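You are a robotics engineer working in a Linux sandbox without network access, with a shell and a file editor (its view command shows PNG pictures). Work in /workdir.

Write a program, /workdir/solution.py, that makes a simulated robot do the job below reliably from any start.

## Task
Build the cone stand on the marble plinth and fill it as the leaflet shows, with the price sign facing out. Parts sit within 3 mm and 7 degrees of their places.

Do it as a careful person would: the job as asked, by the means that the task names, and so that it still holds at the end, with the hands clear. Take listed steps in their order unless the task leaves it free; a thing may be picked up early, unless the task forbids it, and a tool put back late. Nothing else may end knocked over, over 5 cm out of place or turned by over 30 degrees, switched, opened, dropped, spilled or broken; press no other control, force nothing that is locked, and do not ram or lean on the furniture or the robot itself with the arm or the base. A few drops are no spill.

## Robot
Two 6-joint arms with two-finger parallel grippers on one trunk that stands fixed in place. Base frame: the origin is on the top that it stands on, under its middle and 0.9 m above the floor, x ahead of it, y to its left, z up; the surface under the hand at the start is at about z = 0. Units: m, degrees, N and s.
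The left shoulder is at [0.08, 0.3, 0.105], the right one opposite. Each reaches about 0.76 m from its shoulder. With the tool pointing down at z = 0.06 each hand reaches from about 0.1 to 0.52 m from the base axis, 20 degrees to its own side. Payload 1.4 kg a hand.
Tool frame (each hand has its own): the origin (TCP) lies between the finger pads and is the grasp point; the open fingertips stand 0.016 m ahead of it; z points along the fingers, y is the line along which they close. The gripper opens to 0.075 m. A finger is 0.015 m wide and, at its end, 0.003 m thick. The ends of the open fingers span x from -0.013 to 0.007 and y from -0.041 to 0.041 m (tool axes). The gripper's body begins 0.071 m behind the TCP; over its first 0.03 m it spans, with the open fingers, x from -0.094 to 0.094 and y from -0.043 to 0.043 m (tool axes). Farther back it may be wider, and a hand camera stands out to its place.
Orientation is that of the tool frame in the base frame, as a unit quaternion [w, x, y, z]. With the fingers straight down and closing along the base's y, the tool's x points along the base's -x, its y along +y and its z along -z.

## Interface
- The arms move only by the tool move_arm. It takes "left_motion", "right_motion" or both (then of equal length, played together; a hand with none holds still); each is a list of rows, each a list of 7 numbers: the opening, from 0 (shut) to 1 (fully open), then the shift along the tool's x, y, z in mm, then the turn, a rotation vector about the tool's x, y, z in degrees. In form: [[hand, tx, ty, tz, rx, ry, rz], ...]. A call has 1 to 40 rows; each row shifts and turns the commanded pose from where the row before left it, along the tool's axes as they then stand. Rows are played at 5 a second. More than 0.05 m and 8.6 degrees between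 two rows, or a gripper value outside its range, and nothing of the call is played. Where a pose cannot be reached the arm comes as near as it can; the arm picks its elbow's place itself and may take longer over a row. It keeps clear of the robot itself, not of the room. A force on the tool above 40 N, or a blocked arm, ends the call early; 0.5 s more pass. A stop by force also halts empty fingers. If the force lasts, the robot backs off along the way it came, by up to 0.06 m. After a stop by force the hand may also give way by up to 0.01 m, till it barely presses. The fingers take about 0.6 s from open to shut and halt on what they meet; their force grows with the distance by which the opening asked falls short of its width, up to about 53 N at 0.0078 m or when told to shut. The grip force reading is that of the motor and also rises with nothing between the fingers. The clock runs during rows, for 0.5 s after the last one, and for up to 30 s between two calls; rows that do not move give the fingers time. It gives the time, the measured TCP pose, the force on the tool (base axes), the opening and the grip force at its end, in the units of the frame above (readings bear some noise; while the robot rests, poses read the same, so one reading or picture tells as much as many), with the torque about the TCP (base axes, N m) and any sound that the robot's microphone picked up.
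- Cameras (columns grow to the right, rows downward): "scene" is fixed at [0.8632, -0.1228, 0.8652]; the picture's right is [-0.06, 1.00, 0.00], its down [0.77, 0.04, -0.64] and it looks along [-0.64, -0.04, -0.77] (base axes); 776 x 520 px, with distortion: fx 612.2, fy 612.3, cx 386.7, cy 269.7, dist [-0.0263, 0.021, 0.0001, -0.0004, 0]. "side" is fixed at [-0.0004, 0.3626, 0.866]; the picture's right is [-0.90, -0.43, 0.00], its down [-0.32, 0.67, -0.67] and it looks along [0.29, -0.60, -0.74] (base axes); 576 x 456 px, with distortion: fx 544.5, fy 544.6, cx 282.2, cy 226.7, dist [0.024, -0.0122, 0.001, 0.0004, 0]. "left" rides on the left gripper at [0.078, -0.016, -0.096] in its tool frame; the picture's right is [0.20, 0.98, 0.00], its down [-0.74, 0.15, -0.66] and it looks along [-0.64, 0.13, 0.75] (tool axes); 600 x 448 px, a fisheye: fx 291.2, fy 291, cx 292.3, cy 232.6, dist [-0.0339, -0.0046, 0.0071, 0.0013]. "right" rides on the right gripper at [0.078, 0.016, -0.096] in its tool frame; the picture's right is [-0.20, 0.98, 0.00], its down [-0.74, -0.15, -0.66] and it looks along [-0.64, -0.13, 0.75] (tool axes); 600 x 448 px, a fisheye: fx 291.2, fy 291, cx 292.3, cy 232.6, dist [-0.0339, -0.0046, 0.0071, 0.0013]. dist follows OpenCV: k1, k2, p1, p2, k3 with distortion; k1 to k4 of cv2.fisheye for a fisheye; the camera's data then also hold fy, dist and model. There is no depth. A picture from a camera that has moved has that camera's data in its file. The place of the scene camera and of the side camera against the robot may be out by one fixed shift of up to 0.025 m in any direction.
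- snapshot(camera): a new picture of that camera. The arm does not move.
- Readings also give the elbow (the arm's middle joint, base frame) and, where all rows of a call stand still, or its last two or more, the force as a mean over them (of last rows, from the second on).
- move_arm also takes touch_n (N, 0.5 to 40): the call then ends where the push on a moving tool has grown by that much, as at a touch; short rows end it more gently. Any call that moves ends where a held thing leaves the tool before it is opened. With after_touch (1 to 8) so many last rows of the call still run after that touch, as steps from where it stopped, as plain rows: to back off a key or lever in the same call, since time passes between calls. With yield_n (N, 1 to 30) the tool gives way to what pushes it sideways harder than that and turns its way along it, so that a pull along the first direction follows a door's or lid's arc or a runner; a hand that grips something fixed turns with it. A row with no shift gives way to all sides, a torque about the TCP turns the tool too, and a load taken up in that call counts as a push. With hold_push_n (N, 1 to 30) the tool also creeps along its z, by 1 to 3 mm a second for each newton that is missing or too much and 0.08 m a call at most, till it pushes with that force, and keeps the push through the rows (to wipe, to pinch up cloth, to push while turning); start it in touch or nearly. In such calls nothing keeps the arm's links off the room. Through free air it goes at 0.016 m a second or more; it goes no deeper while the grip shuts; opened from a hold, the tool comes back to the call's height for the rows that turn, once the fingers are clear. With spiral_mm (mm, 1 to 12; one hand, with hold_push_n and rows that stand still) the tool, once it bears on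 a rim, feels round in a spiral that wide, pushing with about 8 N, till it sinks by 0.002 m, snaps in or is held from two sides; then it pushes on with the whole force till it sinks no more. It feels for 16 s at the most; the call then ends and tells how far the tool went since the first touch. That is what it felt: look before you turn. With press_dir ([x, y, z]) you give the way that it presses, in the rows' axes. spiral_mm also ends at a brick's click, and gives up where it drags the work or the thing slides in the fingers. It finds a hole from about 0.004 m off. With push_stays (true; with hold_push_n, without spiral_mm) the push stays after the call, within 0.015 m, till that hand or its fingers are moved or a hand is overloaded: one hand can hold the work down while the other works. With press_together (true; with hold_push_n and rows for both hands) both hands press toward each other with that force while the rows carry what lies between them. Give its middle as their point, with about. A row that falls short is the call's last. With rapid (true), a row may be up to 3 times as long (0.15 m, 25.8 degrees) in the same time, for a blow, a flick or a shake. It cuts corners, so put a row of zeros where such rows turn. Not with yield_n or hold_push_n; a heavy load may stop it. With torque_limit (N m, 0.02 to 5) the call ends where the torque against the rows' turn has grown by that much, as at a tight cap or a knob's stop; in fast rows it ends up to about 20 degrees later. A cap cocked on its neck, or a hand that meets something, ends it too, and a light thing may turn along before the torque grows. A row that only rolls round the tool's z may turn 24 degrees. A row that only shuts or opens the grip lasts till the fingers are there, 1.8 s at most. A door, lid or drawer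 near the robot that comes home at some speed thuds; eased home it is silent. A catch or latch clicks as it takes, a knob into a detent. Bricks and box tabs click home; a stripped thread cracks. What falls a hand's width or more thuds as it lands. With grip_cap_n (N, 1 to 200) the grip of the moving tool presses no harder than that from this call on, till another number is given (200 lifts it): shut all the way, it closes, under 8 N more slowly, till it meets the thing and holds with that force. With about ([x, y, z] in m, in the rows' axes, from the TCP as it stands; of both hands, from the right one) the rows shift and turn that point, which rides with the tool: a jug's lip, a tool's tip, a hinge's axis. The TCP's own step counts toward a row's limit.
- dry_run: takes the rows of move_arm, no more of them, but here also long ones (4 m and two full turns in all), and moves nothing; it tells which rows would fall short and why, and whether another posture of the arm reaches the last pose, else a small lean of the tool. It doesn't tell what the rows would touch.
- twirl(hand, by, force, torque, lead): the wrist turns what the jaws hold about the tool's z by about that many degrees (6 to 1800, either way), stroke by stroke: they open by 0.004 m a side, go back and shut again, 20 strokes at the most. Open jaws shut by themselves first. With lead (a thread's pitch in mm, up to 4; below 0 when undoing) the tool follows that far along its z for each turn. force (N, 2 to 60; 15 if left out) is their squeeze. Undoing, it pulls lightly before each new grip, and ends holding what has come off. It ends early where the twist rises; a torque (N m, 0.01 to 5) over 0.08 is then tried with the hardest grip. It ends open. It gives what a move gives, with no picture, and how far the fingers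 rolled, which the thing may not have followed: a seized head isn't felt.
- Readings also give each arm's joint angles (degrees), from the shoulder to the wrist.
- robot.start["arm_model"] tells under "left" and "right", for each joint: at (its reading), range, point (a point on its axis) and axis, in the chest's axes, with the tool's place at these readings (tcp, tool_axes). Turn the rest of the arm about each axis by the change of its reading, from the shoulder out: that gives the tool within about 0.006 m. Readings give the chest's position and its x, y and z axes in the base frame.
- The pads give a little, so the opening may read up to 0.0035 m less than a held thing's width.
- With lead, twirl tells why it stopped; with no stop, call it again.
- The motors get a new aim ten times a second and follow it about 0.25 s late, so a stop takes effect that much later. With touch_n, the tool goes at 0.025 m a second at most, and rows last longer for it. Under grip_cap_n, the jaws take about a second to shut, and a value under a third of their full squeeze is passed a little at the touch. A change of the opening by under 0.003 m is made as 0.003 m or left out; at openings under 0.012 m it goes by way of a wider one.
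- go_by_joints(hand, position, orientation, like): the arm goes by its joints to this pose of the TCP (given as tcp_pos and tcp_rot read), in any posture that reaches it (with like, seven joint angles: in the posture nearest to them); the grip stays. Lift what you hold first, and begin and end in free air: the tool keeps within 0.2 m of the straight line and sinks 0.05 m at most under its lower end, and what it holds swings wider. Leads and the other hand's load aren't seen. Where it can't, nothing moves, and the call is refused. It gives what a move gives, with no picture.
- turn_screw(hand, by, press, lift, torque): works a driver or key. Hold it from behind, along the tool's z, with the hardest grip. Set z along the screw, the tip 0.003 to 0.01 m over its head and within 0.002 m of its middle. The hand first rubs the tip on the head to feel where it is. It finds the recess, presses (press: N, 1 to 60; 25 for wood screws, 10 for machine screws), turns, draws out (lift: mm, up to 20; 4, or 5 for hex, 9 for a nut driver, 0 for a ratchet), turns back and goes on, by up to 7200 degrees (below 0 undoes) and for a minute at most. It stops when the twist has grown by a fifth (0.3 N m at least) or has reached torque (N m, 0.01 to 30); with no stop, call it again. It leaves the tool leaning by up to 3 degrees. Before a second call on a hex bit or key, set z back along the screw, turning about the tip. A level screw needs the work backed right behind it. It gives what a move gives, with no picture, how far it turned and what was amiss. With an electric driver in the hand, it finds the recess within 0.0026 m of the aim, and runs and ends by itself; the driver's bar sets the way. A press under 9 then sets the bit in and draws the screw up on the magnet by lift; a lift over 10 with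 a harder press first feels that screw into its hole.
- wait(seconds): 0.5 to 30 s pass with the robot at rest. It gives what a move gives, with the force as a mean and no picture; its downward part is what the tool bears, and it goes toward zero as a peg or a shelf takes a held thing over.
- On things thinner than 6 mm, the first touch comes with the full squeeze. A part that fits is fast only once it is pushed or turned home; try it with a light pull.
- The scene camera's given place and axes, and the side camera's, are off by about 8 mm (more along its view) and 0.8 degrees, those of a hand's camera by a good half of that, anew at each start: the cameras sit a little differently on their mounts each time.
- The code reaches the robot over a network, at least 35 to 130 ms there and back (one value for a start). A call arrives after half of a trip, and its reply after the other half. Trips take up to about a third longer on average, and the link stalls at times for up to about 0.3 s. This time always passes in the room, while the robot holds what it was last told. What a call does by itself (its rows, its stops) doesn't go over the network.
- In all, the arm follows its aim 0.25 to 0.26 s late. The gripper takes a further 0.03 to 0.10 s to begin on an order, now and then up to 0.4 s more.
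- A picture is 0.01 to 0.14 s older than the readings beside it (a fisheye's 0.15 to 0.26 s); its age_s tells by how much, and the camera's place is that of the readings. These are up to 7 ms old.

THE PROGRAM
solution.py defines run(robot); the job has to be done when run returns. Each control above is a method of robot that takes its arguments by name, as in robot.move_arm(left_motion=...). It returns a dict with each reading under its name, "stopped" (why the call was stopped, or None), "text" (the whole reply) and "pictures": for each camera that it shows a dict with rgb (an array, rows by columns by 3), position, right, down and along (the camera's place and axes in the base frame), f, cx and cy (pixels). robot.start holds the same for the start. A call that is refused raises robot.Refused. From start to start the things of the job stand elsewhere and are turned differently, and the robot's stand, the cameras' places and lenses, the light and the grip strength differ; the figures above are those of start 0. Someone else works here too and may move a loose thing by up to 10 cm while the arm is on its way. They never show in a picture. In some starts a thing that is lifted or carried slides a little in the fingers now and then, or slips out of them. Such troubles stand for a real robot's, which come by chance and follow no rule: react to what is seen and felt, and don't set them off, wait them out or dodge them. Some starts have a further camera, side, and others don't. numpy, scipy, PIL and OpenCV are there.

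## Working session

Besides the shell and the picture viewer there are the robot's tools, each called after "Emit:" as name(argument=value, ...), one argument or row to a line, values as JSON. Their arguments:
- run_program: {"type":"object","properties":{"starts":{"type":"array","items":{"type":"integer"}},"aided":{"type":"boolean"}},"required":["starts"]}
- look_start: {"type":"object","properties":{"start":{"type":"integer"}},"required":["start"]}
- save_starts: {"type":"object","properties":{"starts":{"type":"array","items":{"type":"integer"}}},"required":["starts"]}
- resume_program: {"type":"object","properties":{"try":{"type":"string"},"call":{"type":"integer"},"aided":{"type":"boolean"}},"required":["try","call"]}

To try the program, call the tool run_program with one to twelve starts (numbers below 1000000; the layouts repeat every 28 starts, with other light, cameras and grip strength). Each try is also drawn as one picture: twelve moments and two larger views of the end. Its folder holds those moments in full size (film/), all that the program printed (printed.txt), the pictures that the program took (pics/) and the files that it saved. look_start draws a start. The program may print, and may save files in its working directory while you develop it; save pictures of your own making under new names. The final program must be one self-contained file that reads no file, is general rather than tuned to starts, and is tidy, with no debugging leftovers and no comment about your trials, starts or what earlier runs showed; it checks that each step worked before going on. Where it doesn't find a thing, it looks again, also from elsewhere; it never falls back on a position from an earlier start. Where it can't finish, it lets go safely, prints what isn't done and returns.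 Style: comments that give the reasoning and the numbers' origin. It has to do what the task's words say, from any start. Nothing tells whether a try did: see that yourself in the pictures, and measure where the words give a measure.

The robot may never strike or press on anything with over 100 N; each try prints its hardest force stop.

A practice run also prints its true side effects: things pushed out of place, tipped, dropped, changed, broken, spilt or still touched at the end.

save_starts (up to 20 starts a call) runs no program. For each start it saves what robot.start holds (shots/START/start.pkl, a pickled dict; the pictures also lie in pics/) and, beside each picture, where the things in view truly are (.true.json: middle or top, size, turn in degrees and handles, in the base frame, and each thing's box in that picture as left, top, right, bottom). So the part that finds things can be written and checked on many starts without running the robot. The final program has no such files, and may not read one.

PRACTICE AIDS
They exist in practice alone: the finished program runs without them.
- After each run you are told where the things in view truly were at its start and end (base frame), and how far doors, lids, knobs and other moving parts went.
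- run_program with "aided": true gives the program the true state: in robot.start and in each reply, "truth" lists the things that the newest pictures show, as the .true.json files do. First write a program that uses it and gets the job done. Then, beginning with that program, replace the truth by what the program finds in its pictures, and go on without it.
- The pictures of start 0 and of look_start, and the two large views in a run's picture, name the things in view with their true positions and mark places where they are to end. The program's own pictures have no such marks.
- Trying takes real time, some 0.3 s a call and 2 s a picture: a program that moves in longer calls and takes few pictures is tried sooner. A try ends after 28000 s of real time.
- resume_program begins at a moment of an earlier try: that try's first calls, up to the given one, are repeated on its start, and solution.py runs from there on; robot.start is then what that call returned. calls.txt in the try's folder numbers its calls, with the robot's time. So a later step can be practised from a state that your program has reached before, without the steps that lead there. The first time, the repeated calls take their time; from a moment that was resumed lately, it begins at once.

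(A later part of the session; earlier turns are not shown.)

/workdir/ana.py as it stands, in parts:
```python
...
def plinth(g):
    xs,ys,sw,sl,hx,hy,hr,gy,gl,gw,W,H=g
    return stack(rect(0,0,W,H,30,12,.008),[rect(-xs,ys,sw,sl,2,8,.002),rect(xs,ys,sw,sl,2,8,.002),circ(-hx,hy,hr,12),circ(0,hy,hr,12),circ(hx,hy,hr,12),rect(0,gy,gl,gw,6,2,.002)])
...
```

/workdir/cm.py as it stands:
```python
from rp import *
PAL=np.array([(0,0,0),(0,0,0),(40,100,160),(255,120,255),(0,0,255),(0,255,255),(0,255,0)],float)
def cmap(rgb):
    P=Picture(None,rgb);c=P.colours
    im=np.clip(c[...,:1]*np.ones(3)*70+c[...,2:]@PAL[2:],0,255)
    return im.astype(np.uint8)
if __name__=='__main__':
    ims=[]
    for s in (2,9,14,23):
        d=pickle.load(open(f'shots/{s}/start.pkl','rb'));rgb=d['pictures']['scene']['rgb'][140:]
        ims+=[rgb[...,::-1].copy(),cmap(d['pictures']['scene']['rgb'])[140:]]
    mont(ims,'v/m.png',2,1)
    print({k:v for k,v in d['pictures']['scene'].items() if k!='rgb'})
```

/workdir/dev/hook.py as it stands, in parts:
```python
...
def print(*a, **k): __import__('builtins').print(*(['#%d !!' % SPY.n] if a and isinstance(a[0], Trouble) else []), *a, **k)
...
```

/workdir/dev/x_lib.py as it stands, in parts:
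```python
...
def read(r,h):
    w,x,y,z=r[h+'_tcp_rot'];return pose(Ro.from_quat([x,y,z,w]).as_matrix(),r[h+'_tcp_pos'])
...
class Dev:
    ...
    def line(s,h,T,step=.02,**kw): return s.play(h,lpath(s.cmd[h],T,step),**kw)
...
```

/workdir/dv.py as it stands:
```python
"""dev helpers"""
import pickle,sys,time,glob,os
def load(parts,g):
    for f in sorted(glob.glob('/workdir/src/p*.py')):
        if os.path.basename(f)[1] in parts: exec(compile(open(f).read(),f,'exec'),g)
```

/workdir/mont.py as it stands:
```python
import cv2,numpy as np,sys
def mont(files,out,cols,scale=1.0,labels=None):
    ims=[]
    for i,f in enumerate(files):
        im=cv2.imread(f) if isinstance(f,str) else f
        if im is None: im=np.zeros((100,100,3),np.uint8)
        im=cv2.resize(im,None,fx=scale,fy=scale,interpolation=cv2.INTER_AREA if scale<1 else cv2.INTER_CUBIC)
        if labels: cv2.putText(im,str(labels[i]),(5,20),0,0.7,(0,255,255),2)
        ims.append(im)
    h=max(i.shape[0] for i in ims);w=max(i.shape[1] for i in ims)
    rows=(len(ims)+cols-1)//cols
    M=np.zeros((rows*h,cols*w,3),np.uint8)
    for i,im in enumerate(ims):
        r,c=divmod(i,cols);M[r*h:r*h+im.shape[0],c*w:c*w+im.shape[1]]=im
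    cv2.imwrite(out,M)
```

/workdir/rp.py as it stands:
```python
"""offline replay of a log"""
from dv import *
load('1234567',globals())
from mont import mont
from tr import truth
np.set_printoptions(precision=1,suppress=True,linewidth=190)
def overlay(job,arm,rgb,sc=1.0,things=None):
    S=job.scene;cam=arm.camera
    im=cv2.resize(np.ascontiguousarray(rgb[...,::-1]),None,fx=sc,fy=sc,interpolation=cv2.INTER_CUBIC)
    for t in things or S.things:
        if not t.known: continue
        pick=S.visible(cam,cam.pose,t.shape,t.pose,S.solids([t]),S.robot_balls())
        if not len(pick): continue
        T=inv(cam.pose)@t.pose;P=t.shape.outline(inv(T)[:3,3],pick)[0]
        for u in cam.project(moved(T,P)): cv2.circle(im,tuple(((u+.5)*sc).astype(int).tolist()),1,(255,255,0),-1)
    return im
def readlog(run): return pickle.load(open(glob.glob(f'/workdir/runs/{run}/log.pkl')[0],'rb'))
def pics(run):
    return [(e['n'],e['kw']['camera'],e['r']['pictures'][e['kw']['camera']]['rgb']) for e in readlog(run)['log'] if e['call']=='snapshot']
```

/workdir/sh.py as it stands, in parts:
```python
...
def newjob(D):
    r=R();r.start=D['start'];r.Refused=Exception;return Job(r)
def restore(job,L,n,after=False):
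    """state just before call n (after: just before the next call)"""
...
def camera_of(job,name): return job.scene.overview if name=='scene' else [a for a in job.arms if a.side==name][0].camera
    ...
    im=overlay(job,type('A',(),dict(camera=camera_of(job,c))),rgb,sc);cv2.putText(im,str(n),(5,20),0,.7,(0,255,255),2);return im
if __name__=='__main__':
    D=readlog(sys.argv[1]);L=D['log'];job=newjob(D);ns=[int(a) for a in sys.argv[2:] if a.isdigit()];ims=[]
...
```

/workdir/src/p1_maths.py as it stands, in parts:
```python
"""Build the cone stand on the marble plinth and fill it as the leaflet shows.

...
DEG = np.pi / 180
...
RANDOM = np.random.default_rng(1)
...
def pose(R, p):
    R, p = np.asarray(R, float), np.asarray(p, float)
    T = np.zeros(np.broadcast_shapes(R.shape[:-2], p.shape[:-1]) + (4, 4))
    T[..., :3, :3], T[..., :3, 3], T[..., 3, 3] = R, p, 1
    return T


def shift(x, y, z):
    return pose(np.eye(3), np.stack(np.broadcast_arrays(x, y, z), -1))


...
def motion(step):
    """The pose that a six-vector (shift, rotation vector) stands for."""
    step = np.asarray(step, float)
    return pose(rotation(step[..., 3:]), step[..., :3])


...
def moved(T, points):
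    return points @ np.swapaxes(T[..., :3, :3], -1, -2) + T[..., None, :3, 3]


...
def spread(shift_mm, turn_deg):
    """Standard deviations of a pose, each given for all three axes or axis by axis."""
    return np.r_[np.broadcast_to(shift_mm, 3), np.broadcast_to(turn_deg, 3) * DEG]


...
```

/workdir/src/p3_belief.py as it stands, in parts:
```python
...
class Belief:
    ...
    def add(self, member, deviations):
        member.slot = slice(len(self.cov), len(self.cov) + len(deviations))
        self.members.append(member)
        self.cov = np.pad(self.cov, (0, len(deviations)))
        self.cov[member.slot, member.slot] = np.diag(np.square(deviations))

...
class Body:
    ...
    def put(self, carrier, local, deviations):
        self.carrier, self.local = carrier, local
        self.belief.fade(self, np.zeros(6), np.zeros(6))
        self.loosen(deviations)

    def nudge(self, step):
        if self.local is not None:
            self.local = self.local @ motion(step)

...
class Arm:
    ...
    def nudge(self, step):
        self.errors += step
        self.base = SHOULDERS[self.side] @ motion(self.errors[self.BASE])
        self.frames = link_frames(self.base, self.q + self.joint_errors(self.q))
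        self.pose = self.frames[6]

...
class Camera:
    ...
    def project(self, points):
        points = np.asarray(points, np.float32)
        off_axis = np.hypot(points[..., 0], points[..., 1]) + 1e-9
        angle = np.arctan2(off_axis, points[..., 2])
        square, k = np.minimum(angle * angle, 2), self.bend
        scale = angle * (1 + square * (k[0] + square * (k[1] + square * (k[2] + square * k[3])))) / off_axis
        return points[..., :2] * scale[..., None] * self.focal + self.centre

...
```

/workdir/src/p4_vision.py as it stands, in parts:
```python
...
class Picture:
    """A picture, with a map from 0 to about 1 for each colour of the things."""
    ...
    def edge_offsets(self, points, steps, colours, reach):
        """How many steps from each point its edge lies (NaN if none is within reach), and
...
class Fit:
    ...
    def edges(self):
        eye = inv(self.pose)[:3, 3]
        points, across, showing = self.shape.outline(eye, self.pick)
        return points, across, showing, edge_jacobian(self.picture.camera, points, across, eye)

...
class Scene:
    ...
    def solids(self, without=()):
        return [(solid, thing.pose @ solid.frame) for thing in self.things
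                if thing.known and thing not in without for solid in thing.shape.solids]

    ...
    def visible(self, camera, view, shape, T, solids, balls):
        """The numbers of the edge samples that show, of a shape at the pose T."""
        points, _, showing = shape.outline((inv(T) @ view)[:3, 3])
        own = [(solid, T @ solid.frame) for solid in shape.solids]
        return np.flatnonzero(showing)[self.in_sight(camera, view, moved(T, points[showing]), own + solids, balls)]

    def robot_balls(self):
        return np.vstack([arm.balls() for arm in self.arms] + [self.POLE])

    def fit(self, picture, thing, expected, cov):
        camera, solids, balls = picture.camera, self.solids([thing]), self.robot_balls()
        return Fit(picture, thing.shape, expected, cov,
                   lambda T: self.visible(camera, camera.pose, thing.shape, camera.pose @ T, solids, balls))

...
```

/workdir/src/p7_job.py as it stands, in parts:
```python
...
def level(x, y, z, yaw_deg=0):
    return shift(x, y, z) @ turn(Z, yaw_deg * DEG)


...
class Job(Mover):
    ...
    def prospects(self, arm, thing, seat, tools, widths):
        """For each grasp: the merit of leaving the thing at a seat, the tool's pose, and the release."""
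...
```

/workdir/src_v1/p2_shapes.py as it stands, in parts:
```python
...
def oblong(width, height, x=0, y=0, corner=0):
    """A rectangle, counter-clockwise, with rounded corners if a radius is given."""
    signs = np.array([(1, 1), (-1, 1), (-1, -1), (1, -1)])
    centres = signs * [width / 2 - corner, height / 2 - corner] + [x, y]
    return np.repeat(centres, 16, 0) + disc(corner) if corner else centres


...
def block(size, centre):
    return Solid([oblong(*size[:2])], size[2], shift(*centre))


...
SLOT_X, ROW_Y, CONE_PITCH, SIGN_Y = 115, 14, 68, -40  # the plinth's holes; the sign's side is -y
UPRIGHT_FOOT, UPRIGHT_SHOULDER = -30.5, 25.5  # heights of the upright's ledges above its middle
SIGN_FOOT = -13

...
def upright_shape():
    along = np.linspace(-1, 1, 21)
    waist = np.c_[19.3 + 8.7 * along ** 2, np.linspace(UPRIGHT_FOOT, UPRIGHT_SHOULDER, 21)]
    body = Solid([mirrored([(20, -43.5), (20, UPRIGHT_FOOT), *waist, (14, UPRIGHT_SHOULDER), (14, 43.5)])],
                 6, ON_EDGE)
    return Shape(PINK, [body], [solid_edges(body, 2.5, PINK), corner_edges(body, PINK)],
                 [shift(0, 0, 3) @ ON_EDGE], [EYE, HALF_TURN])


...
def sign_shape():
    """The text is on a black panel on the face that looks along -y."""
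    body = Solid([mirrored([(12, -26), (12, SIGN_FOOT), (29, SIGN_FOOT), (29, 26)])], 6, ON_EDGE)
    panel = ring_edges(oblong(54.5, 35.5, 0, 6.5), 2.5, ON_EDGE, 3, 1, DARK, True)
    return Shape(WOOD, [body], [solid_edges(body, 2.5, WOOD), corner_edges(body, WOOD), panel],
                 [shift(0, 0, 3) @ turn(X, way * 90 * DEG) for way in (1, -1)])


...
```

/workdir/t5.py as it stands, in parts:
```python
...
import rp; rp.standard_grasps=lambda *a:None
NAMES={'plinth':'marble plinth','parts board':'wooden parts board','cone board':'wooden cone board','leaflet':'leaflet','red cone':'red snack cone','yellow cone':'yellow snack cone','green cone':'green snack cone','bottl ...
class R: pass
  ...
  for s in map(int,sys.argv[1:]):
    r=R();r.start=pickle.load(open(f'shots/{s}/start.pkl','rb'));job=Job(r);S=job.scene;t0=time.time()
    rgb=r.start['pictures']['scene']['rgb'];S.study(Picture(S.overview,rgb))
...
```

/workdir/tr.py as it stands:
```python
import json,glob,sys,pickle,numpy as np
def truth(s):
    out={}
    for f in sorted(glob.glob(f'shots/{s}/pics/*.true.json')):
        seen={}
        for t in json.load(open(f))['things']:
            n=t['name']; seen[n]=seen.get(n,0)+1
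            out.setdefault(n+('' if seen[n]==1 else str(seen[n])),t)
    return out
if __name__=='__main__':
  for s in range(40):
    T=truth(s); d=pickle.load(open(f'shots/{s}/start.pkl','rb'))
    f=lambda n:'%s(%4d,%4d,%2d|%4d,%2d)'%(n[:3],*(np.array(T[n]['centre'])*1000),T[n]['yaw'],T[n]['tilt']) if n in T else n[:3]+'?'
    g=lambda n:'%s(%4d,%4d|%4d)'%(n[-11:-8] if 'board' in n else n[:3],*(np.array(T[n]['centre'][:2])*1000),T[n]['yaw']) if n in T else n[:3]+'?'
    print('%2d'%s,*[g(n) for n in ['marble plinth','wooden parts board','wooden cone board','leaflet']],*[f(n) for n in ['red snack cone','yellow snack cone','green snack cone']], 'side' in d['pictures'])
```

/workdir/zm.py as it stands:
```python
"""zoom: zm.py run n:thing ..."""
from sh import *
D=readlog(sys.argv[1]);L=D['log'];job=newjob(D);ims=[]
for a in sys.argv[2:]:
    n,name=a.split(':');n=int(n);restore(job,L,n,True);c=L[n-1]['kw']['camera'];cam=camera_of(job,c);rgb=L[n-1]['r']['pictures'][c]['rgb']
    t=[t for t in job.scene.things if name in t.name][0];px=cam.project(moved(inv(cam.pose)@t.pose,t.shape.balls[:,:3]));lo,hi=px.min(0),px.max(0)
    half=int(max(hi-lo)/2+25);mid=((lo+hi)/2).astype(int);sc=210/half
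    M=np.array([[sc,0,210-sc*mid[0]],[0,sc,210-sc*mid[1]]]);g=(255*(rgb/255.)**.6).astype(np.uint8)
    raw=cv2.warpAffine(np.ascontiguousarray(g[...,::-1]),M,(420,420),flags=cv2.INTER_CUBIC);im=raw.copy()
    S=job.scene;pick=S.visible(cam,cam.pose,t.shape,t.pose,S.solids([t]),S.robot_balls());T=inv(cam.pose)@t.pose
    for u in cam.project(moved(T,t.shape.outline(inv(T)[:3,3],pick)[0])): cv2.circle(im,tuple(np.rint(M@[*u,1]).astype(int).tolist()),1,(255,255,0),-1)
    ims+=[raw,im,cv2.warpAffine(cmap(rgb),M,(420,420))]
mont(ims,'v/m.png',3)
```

View /workdir/v/m.png

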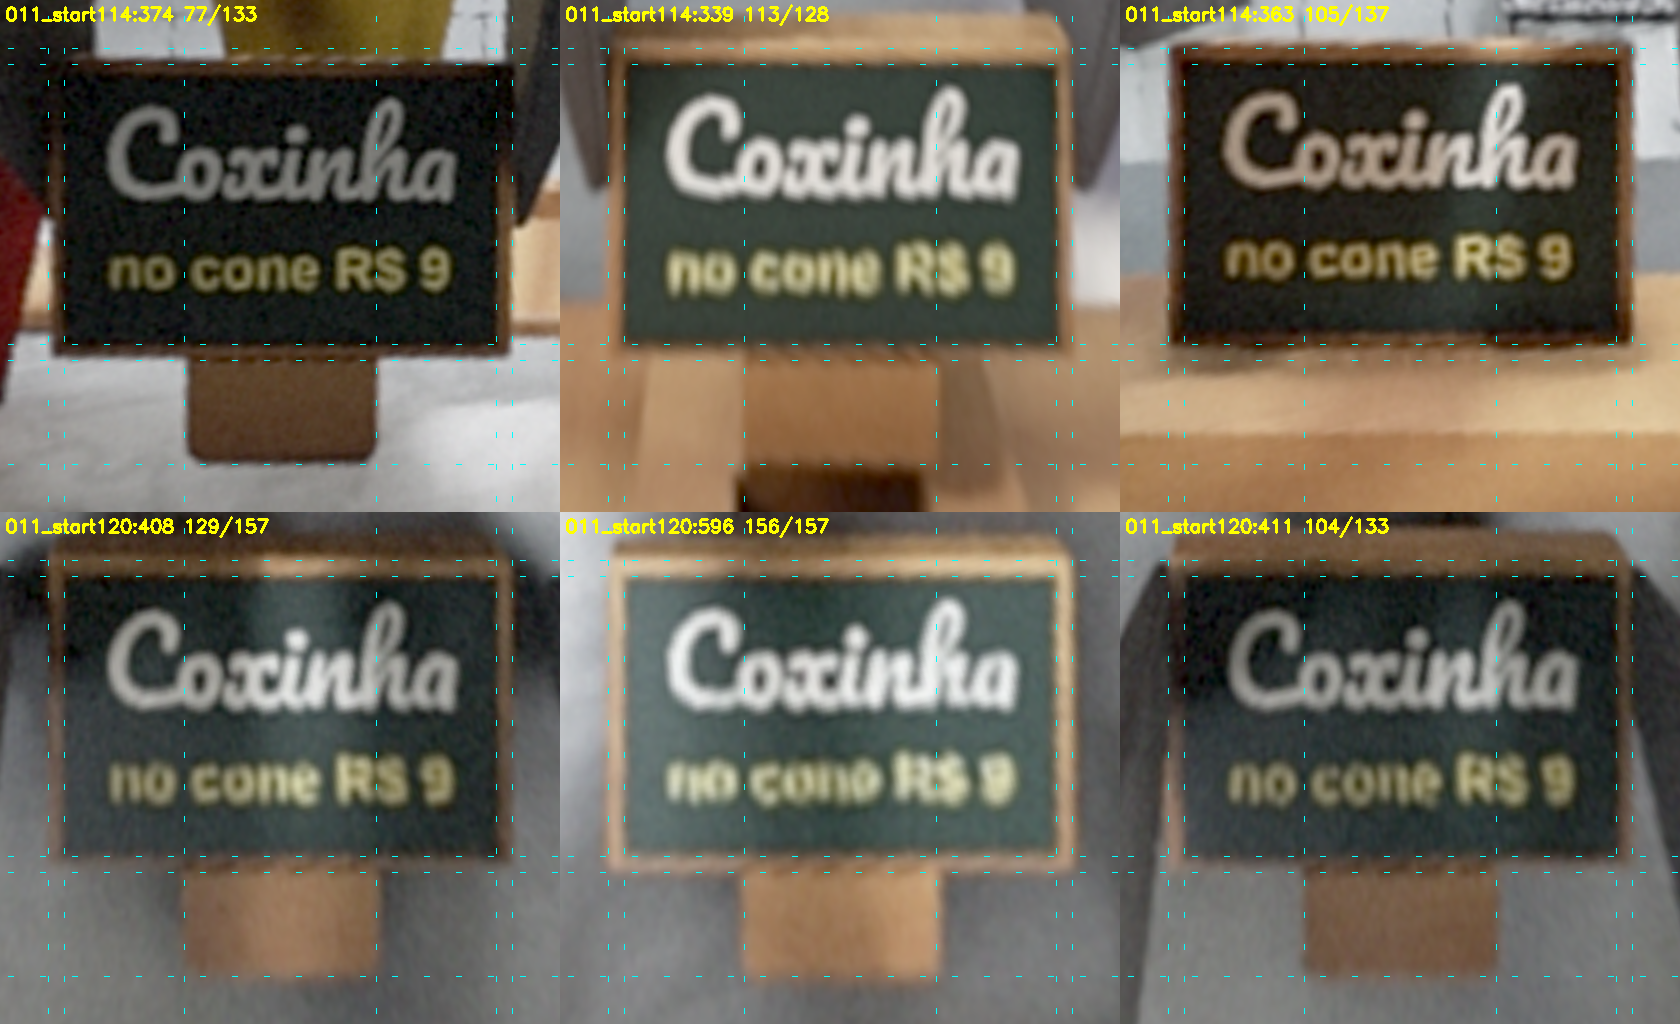

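```bash
cd /workdir; export OMP_NUM_THREADS=1 OPENBLAS_NUM_THREADS=1; cat > t16.py <<'E'
from rp import *
class R: pass
def setup(s,built=True,move=None):
    r=R();r.start=pickle.load(open(f'shots/{s}/start.pkl','rb'));r.Refused=Exception;job=Job(r);T=truth(s)
    if 'leaflet' not in T:
        for k in (s+28,s-28):
            if os.path.exists(f'shots/{k}') and 'leaflet' in truth(k): T['leaflet']=truth(k)['leaflet']
    b=T['wooden parts board'];T.setdefault('leaflet',dict(centre=[b['centre'][0]+.235,b['centre'][1]+.23],yaw=b['yaw']))
    for t,n in ((job.plinth,'marble plinth'),(job.parts_board,'wooden parts board'),(job.cone_board,'wooden cone board'),(job.leaflet,'leaflet')):
        t.put(None,level(T[n]['centre'][0]*1000,T[n]['centre'][1]*1000,0,T[n]['yaw']),spread(1,1))
    if move is not None: job.plinth.local=shift(*move,0)@job.plinth.local
    if built:
        for p in [*job.uprights,job.shelf,*job.cones]: p.put(job.plinth,job.goals[p].local,spread(1,1));job.done.add(p)
    job.scene.keep_out=[block((200,2000,230),(740,0,115))]
    for a in job.arms:
        a.q=np.array([65 if a.side=='left' else -65,-25,10,-45,0,0])*DEG;a.nudge(0)
    return job,T
def desc(G,g): return '%s%+4.0f%s d%s'%('E' if G.widths[g]>20 else 'F',np.degrees(np.arctan2(G.tools[g][1 if G.widths[g]>20 else 0,2],-G.tools[g][2,2])),'+' if G.tools[g][:2,1].sum()>0 else '-',G.costs[g])
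if __name__=='__main__':
  for s in range(28):
    job,T=setup(s);G=job.sign.shape.grasps;txt=''
    for arm in job.arms:
        m,_,rel=job.prospects(arm,job.sign,job.goals[job.sign],G.tools,G.widths)
        for fam in (G.widths>20,G.widths<20):
            g=np.where(fam,m,-np.inf).argmax();txt+=' | %s %5.1f n%2d %-12s r%d'%(arm.side[0],m[g] if fam[g] else -99,((m>1)&fam).sum(),desc(G,g),rel[g])
    print('%2d'%s,job.goals[job.sign].pose[:2,3].round(),'%4.0f'%T['marble plinth']['yaw'],txt)
E
python t16.py
```

```text
 0 [ 256. -158.]  -13  | r   9.4 n33 E +45+ d0.0  r0 | r  -3.1 n 0 F +30+ d4.75 r7 | l  -9.7 n 0 E -15+ d3.5  r7 | l  -3.1 n 0 F +30+ d4.75 r7
 1 [ 243. -146.]  -95  | r   9.7 n21 E +30+ d4.75 r0 | r  -3.1 n 0 F -30- d4.75 r7 | l   9.4 n17 E +45- d0.0  r0 | l  -3.1 n 0 F +30+ d4.75 r7
 2 [269.  67.] -178  | r  -0.4 n 0 E -15+ d4.75 r7 | r  -3.1 n 0 F -30- d4.75 r7 | l   9.4 n17 E +45- d0.0  r0 | l  -3.1 n 0 F -30- d4.75 r7
 3 [257. -78.] -155  | r  10.0 n12 E  +0+ d3.0  r0 | r  -3.1 n 0 F -30- d4.75 r7 | l   9.4 n17 E +45- d0.0  r0 | l -11.9 n 0 F -15- d4.75 r7
 4 [ 231. -224.]  -56  | r  -inf n 0 E-105+ d0.0  r0 | r  -3.1 n 0 F +30+ d4.75 r7 | l  -inf n 0 E-105+ d0.0  r0 | l  -3.1 n 0 F +30+ d4.75 r7
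 5 [ 171. -147.]  -94  | r   9.9 n17 E +15+ d0.0  r0 | r  -9.8 n 0 F -15- d4.75 r7 | l   0.8 n 0 E  +0+ d3.5  r0 | l  -3.1 n 0 F +30+ d4.75 r7
 6 [277. -75.]  169  | r  10.0 n 6 E  +0+ d3.0  r0 | r  -3.1 n 0 F -30- d4.75 r7 | l   9.4 n14 E +45- d0.0  r0 | l  -3.1 n 0 F -30- d4.75 r7
 7 [202.  74.] -133  | r   6.1 n 6 E  +0+ d0.0  r0 | r  -6.5 n 0 F -15- d4.75 r7 | l   7.7 n10 E +30- d3.0  r7 | l  -3.1 n 0 F +30+ d4.75 r7
 8 [241. 100.] -163  | r  -0.4 n 0 E -15+ d4.75 r7 | r  -3.1 n 0 F -30- d4.75 r7 | l   9.0 n13 E +60- d0.0  r0 | l  -3.1 n 0 F -30- d4.75 r7
 9 [278. -56.]  169  | r  10.0 n 6 E  +0+ d3.0  r0 | r  -3.1 n 0 F -30- d4.75 r7 | l   9.4 n11 E +45- d0.0  r0 | l  -3.1 n 0 F -30- d4.75 r7
10 [229. -77.] -151  | r  10.0 n13 E  +0+ d3.0  r0 | r  -3.1 n 0 F -30- d4.75 r7 | l   9.4 n17 E +45- d0.0  r0 | l  -3.1 n 0 F +30+ d4.75 r7
11 [ 215. -160.]   -1  | r   9.7 n39 E +30+ d0.0  r0 | r  -3.1 n 0 F +30+ d4.75 r7 | l  -0.4 n 0 E -15+ d4.75 r7 | l  -3.1 n 0 F +30+ d4.75 r7
12 [227. -96.]  -21  | r   7.7 n 5 E +30- d3.0  r7 | r  -3.7 n 0 F +30+ d4.75 r7 | l  -0.4 n 0 E -15+ d4.75 r7 | l  -3.1 n 0 F +30+ d4.75 r7
13 [ 254. -149.]  -25  | r   7.7 n 5 E +30- d3.0  r7 | r  -3.1 n 0 F +30+ d4.75 r7 | l  -5.7 n 0 E -15+ d3.0  r0 | l  -3.1 n 0 F +30+ d4.75 r7
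14 [ 217. -147.]    2  | r   9.7 n39 E +30+ d0.0  r0 | r  -3.1 n 0 F +30+ d4.75 r7 | l  -0.4 n 0 E -15+ d4.75 r7 | l  -3.1 n 0 F +30+ d4.75 r7
15 [173. -90.]  175  | r  10.0 n12 E  +0+ d3.0  r0 | r -10.6 n 0 F  +0+ d4.75 r7 | l   9.4 n17 E +45- d0.0  r0 | l  -6.5 n 0 F -15- d4.75 r7
16 [263. -30.]    0  | r   9.4 n14 E +45- d0.0  r0 | r  -3.1 n 0 F +30+ d4.75 r7 | l   5.0 n 6 E  +0+ d0.0  r0 | l  -3.1 n 0 F +30+ d4.75 r7
17 [ 278. -149.]  -78  | r   9.4 n17 E +45- d0.0  r0 | r  -3.1 n 0 F -30- d4.75 r7 | l   2.1 n 1 E +30+ d0.5  r0 | l  -3.1 n 0 F +30+ d4.75 r7
18 [143. -24.]  -87  | r  -0.4 n 0 E -15+ d4.75 r7 | r  -3.1 n 0 F -30- d4.75 r7 | l  -0.4 n 0 E -15+ d4.75 r7 | l  -3.1 n 0 F +30+ d4.75 r7
19 [ 316. -198.]  -93  | r   9.4 n17 E +45- d0.0  r0 | r  -3.1 n 0 F -30- d4.75 r7 | l   9.0 n20 E +60- d0.0  r0 | l -99.0 n 0 E-105+ d0.0  r0
20 [271. -96.]  177  | r  10.0 n10 E  +0+ d3.0  r0 | r  -3.1 n 0 F -30- d4.75 r7 | l   9.4 n11 E +45- d0.0  r0 | l  -3.1 n 0 F -30- d4.75 r7
21 [299. 170.] -104  | r  -inf n 0 E-105+ d0.0  r0 | r  -3.1 n 0 F -30- d4.75 r7 | l   7.8 n13 E +60- d3.0  r0 | l  -3.1 n 0 F +30+ d4.75 r7
22 [235. -24.]  127  | r  10.0 n 6 E  +0+ d3.0  r0 | r  -3.1 n 0 F +30+ d4.75 r7 | l  10.0 n35 E  +0+ d3.0  r0 | l  -3.1 n 0 F -30- d4.75 r7
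23 [227.  -4.]   12  | r   9.4 n14 E +45- d0.0  r0 | r  -6.5 n 0 F +15+ d4.75 r7 | l   8.7 n 6 E  +0+ d3.0  r0 | l  -3.1 n 0 F +30+ d4.75 r7
24 [ 332. -128.]  123  | r  10.0 n 6 E  +0+ d3.0  r0 | r  -3.1 n 0 F +30+ d4.75 r7 | l  -inf n 0 E-105+ d0.0  r0 | l  -3.1 n 0 F -30- d4.75 r7
25 [ 244. -112.] -143  | r  10.0 n19 E  +0+ d3.0  r0 | r  -3.1 n 0 F -30- d4.75 r7 | l   9.4 n17 E +45- d0.0  r0 | l  -3.1 n 0 F +30+ d4.75 r7
26 [213.   1.]   -3  | r   9.4 n11 E +45- d0.0  r0 | r  -6.5 n 0 F +15+ d4.75 r7 | l  10.0 n 6 E  +0+ d3.0  r0 | l  -6.7 n 0 F +15+ d4.75 r7
27 [ 281. -131.]  178  | r  10.0 n12 E  +0+ d3.0  r0 | r  -3.1 n 0 F -30- d4.75 r7 | l   9.4 n14 E +45- d0.0  r0 | l  -3.1 n 0 F -30- d4.75 r7
```

```bash
cd /workdir; export OMP_NUM_THREADS=1 OPENBLAS_NUM_THREADS=1; grep -l "farther than" runs/01*/printed.txt; grep -h -B3 "farther than" runs/01*/printed.txt | cut -c1-200; python zm.py 011_start114 435:sign 446:sign 472:sign 475:sign
```

```text
runs/011_start120/printed.txt
#120 413s look l pl+42/43(0) seup+89/98(1) | slid [-0.4  0.1  0.3  0.2  0.3  0. ] sd [0.2 0.4 0.2 0.3 0.1 0.4] at [ 0.2 -0.1 16.7 -0.   0.2 -0. ]
#123 417s look l pl+44/47(0) seup+62/72(0) | slid [-0.3  0.1  0.2  0.2  0.3 -0. ] sd [0.2 0.5 0.3 0.7 0.2 0.6] at [ 0.4  1.  -0.3  1.  -0.   0. ]
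#126 421s look l pl+52/53(2) seup+71/84(0)
#126 !! the robot refused: row 14 steps farther than a row can; nothing moved
```

View /workdir/v/m.png

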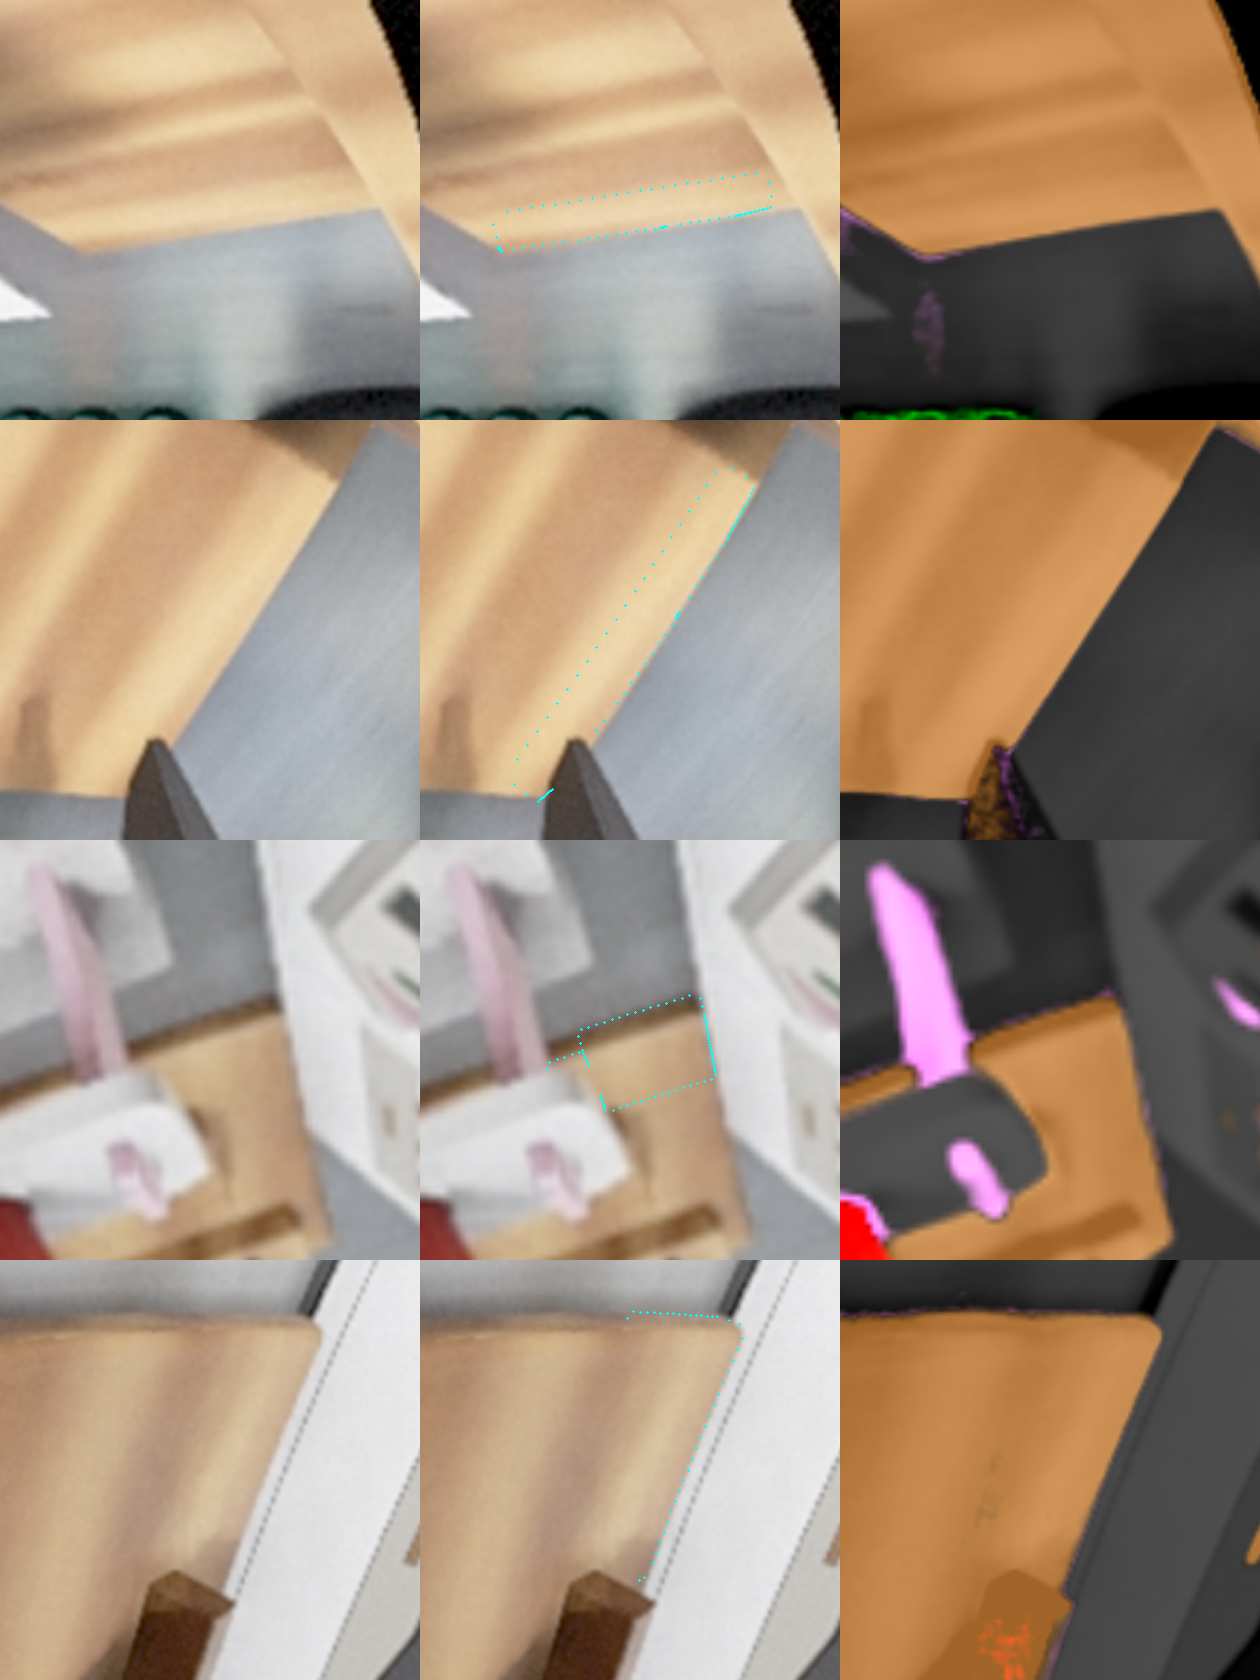

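```bash
cd /workdir; export OMP_NUM_THREADS=1 OPENBLAS_NUM_THREADS=1; rm -rf src_v2; cp -r src src_v2
cat > t17.py <<'E'
"""collect sign cases (picture, state) from logs into a small cache"""
from sh import *
cases=[]
for run in ['010_start0']+['011_start%d'%s for s in (114,116,120,125,130,139)]:
    D=readlog(run);L=D['log'];job=newjob(D);S=job.scene;k=0
    for e in L[:-1]:
        if e['call']!='snapshot' or e['kw']['camera']=='scene' or 'price sign' not in L[e['n']]['things']: continue
        n=e['n']
        if run[-3:]=='114' and n>397 or run[-3:]=='116' and (n>495 or 448<n<462): continue
        restore(job,L,n,True);cam=camera_of(job,e['kw']['camera']);t=job.sign
        if norm((inv(cam.pose)@t.pose)[:3,3])>330: continue
        pick=S.visible(cam,cam.pose,t.shape,t.pose,S.solids([t]),S.robot_balls())
        if len(pick)<25: continue
        if run[-3:]=='120' and n>470 and n%3: continue
        cases.append((run,n));k+=1
    print(run,k)
pickle.dump(cases,open('v/signcases.pkl','wb'))
E
python t17.py; ls -la runs/011_start114/log.pkl
```

```text
010_start0 27
011_start114 38
011_start116 46
011_start120 93
011_start125 32
011_start130 78
011_start139 43
-rw-r--r-- 1 agent agent 155918471 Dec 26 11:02 runs/011_start114/log.pkl
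```

```bash
cd /workdir; export OMP_NUM_THREADS=1 OPENBLAS_NUM_THREADS=1; cat > t18.py <<'E'
"""benchmark of the sign's fit"""
from sh import *
import itertools
cases=pickle.load(open('v/signcases.pkl','rb'));out=[]
for run,grp in itertools.groupby(cases,key=lambda c:c[0]):
    D=readlog(run);L=D['log'];job=newjob(D);S=job.scene;t=job.sign
    for _,n in grp:
        restore(job,L,n,True);c=L[n-1]['kw']['camera'];cam=camera_of(job,c);P=Picture(cam,L[n-1]['r']['pictures'][c]['rgb'])
        if not t.held: t.local=t.local@shift(0,0,-0.6)
        T=inv(cam.pose)@t.pose;eye=inv(T)[:3,3]
        fs=[S.fit(P,t,T@motion(RANDOM.normal(size=6)*spread(1,1)),np.diag(spread(1.5,1.5)**2)) for _ in range(3)]
        if min(f.expected for f in fs)<20: continue
        px=np.array([cam.project(moved(f.pose,t.shape.edges[fs[0].pick,:3])) for f in fs])
        out.append((run[-3:],n,t.held,-eye[1]/norm(eye),norm(eye),np.mean([f.share for f in fs]),np.mean([f.expected for f in fs]),np.sqrt(px.var(0).sum(-1).mean()),np.mean([f.matched for f in fs])))
    del D,L
pickle.dump(out,open('v/b_%s.pkl'%sys.argv[1],'wb'))
a=np.array([o[2:] for o in out],float)
for name,m in (('front',a[:,1]>.5),('graze',(a[:,1]<=.5)&(a[:,1]>.15)),('edge',abs(a[:,1])<=.15),('back',a[:,1]<-.15)):
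    print(name,m.sum(),'share pct',np.percentile(a[m,3],[0,5,25,50]).round(2).tolist(),'exp',np.median(a[m,4]),'scatter px',np.percentile(a[m,5],[50,75,95]).round(2).tolist())
print([(o[0],o[1],round(o[5],2)) for o in sorted(out,key=lambda o:o[5])[:14]])
E
time python t18.py old
python - <<'E'
import re
p='/workdir/src/p2_shapes.py';s=open(p).read()
s=s.replace("UPRIGHT_FOOT, UPRIGHT_SHOULDER = -30.5, 25.5 ","UPRIGHT_FOOT, UPRIGHT_SHOULDER = -30.25, 25.75 ").replace("SIGN_FOOT = -13","SIGN_FOOT = -12.25")
s=s.replace("(20, -43.5)","(20, -43.75)").replace("(14, 43.5)","(14, 43.75)").replace("(12, -26)","(12, -25.75)").replace("(29, 26)","(29, 25.75)").replace("oblong(54.5, 35.5, 0, 6.5)","oblong(55, 35, 0, 6.75)")
open(p,'w').write(s)
E
time python t18.py geo
```

```text
front 196 share pct [0.44, 0.61, 0.74, 0.82] exp 131.5 scatter px [0.15, 0.22, 0.45]
graze 61 share pct [0.41, 0.63, 0.76, 0.84] exp 133.66666666666666 scatter px [0.14, 0.23, 0.54]
edge 62 share pct [0.52, 0.63, 0.74, 0.84] exp 52.0 scatter px [0.69, 1.1, 3.19]
back 38 share pct [0.85, 0.88, 0.91, 0.94] exp 62.83333333333333 scatter px [0.27, 0.63, 3.22]
[('rt0', 695, np.float64(0.41)), ('rt0', 688, np.float64(0.44)), ('114', 391, np.float64(0.48)), ('116', 445, np.float64(0.52)), ('120', 136, np.float64(0.53)), ('125', 104, np.float64(0.54)), ('116', 485, np.float64(0.55)), ('139', 125, np.float64(0.56)), ('114', 379, np.float64(0.58)), ('120', 367, np.float64(0.59)), ('rt0', 679, np.float64(0.59)), ('114', 374, np.float64(0.59)), ('rt0', 692, np.float64(0.61)), ('rt0', 682, np.float64(0.61))]
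front 196 share pct [0.52, 0.64, 0.76, 0.84] exp 131.0 scatter px [0.16, 0.24, 0.59]
graze 61 share pct [0.47, 0.69, 0.77, 0.87] exp 136.0 scatter px [0.16, 0.21, 0.71]
edge 62 share pct [0.62, 0.64, 0.72, 0.85] exp 51.0 scatter px [0.61, 1.21, 2.7]
back 38 share pct [0.83, 0.88, 0.93, 0.95] exp 64.0 scatter px [0.25, 0.48, 2.04]
[('rt0', 695, np.float64(0.47)), ('114', 387, np.float64(0.52)), ('rt0', 688, np.float64(0.55)), ('114', 379, np.float64(0.57)), ('rt0', 682, np.float64(0.57)), ('rt0', 692, np.float64(0.6)), ('114', 397, np.float64(0.6)), ('114', 374, np.float64(0.6)), ('114', 391, np.float64(0.61)), ('120', 136, np.float64(0.62)), ('130', 457, np.float64(0.62)), ('130', 472, np.float64(0.62)), ('116', 442, np.float64(0.63)), ('120', 362, np.float64(0.64))]
real	1m35.250s
user	1m33.192s
sys	0m1.704s

real	1m33.206s
user	1m31.236s
sys	0m1.803s
```

```bash
cd /workdir; export OMP_NUM_THREADS=1 OPENBLAS_NUM_THREADS=1; cat > t19.py <<'E'
"""show found edges of a fit: t19.py thing run:n ..."""
from sh import *
ims=[];cache={}
for a in sys.argv[2:]:
    run,n=a.split(':');n=int(n)
    if run not in cache: cache.clear();D=readlog(run);cache[run]=(D['log'],newjob(D))
    L,job=cache[run];restore(job,L,n,True);c=L[n-1]['kw']['camera'];cam=camera_of(job,c);rgb=L[n-1]['r']['pictures'][c]['rgb']
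    t=[t for t in job.scene.things if sys.argv[1] in t.name][0];T=inv(cam.pose)@t.pose;P=Picture(cam,rgb)
    f=job.scene.fit(P,t,T,np.diag(spread(1.5,1.5)**2));T=f.pose
    points,across,showing,J=f.edges();steps=across/norm(J[:,:3],axis=1)[:,None]@T[:3,:3].T
    off,i,o=P.edge_offsets(moved(T,points),steps,t.shape.colours[f.pick],2)
    px=cam.project(moved(T,points));qx=cam.project(moved(T,points)+np.nan_to_num(off)[:,None]*steps);lo,hi=px.min(0),px.max(0)
    half=max(hi-lo)/2+8;mid=(lo+hi)/2;sc=280/half;M=np.array([[sc,0,280-sc*mid[0]],[0,sc,280-sc*mid[1]]])
    im=cv2.warpAffine((255*(rgb[...,::-1]/255.)**.6).astype(np.uint8),M,(560,560),flags=cv2.INTER_CUBIC)
    for u,v,d,col in zip(px,qx,off,t.shape.colours[f.pick]):
        u,v=(tuple(np.rint(M@[*w,1]).astype(int).tolist()) for w in (u,v))
        cv2.circle(im,u,2,(0,0,255) if np.isnan(d) else (255,255,0) if col==t.shape.colour else (0,255,0),-1)
        if not np.isnan(d): cv2.line(im,u,v,(255,0,255) if abs(d)>1 else (255,255,255))
    cv2.putText(im,a+' %d/%d b%d'%(f.matched,f.expected,f.blind),(5,20),0,.6,(0,255,255),2);ims.append(im)
mont(ims,'v/m.png',3)
E
python t19.py sign 010_start0:695 010_start0:688 011_start114:387 011_start114:397 011_start114:399 011_start116:442 011_start130:457 011_start120:362 011_start139:311
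```

```text
(no output)
```

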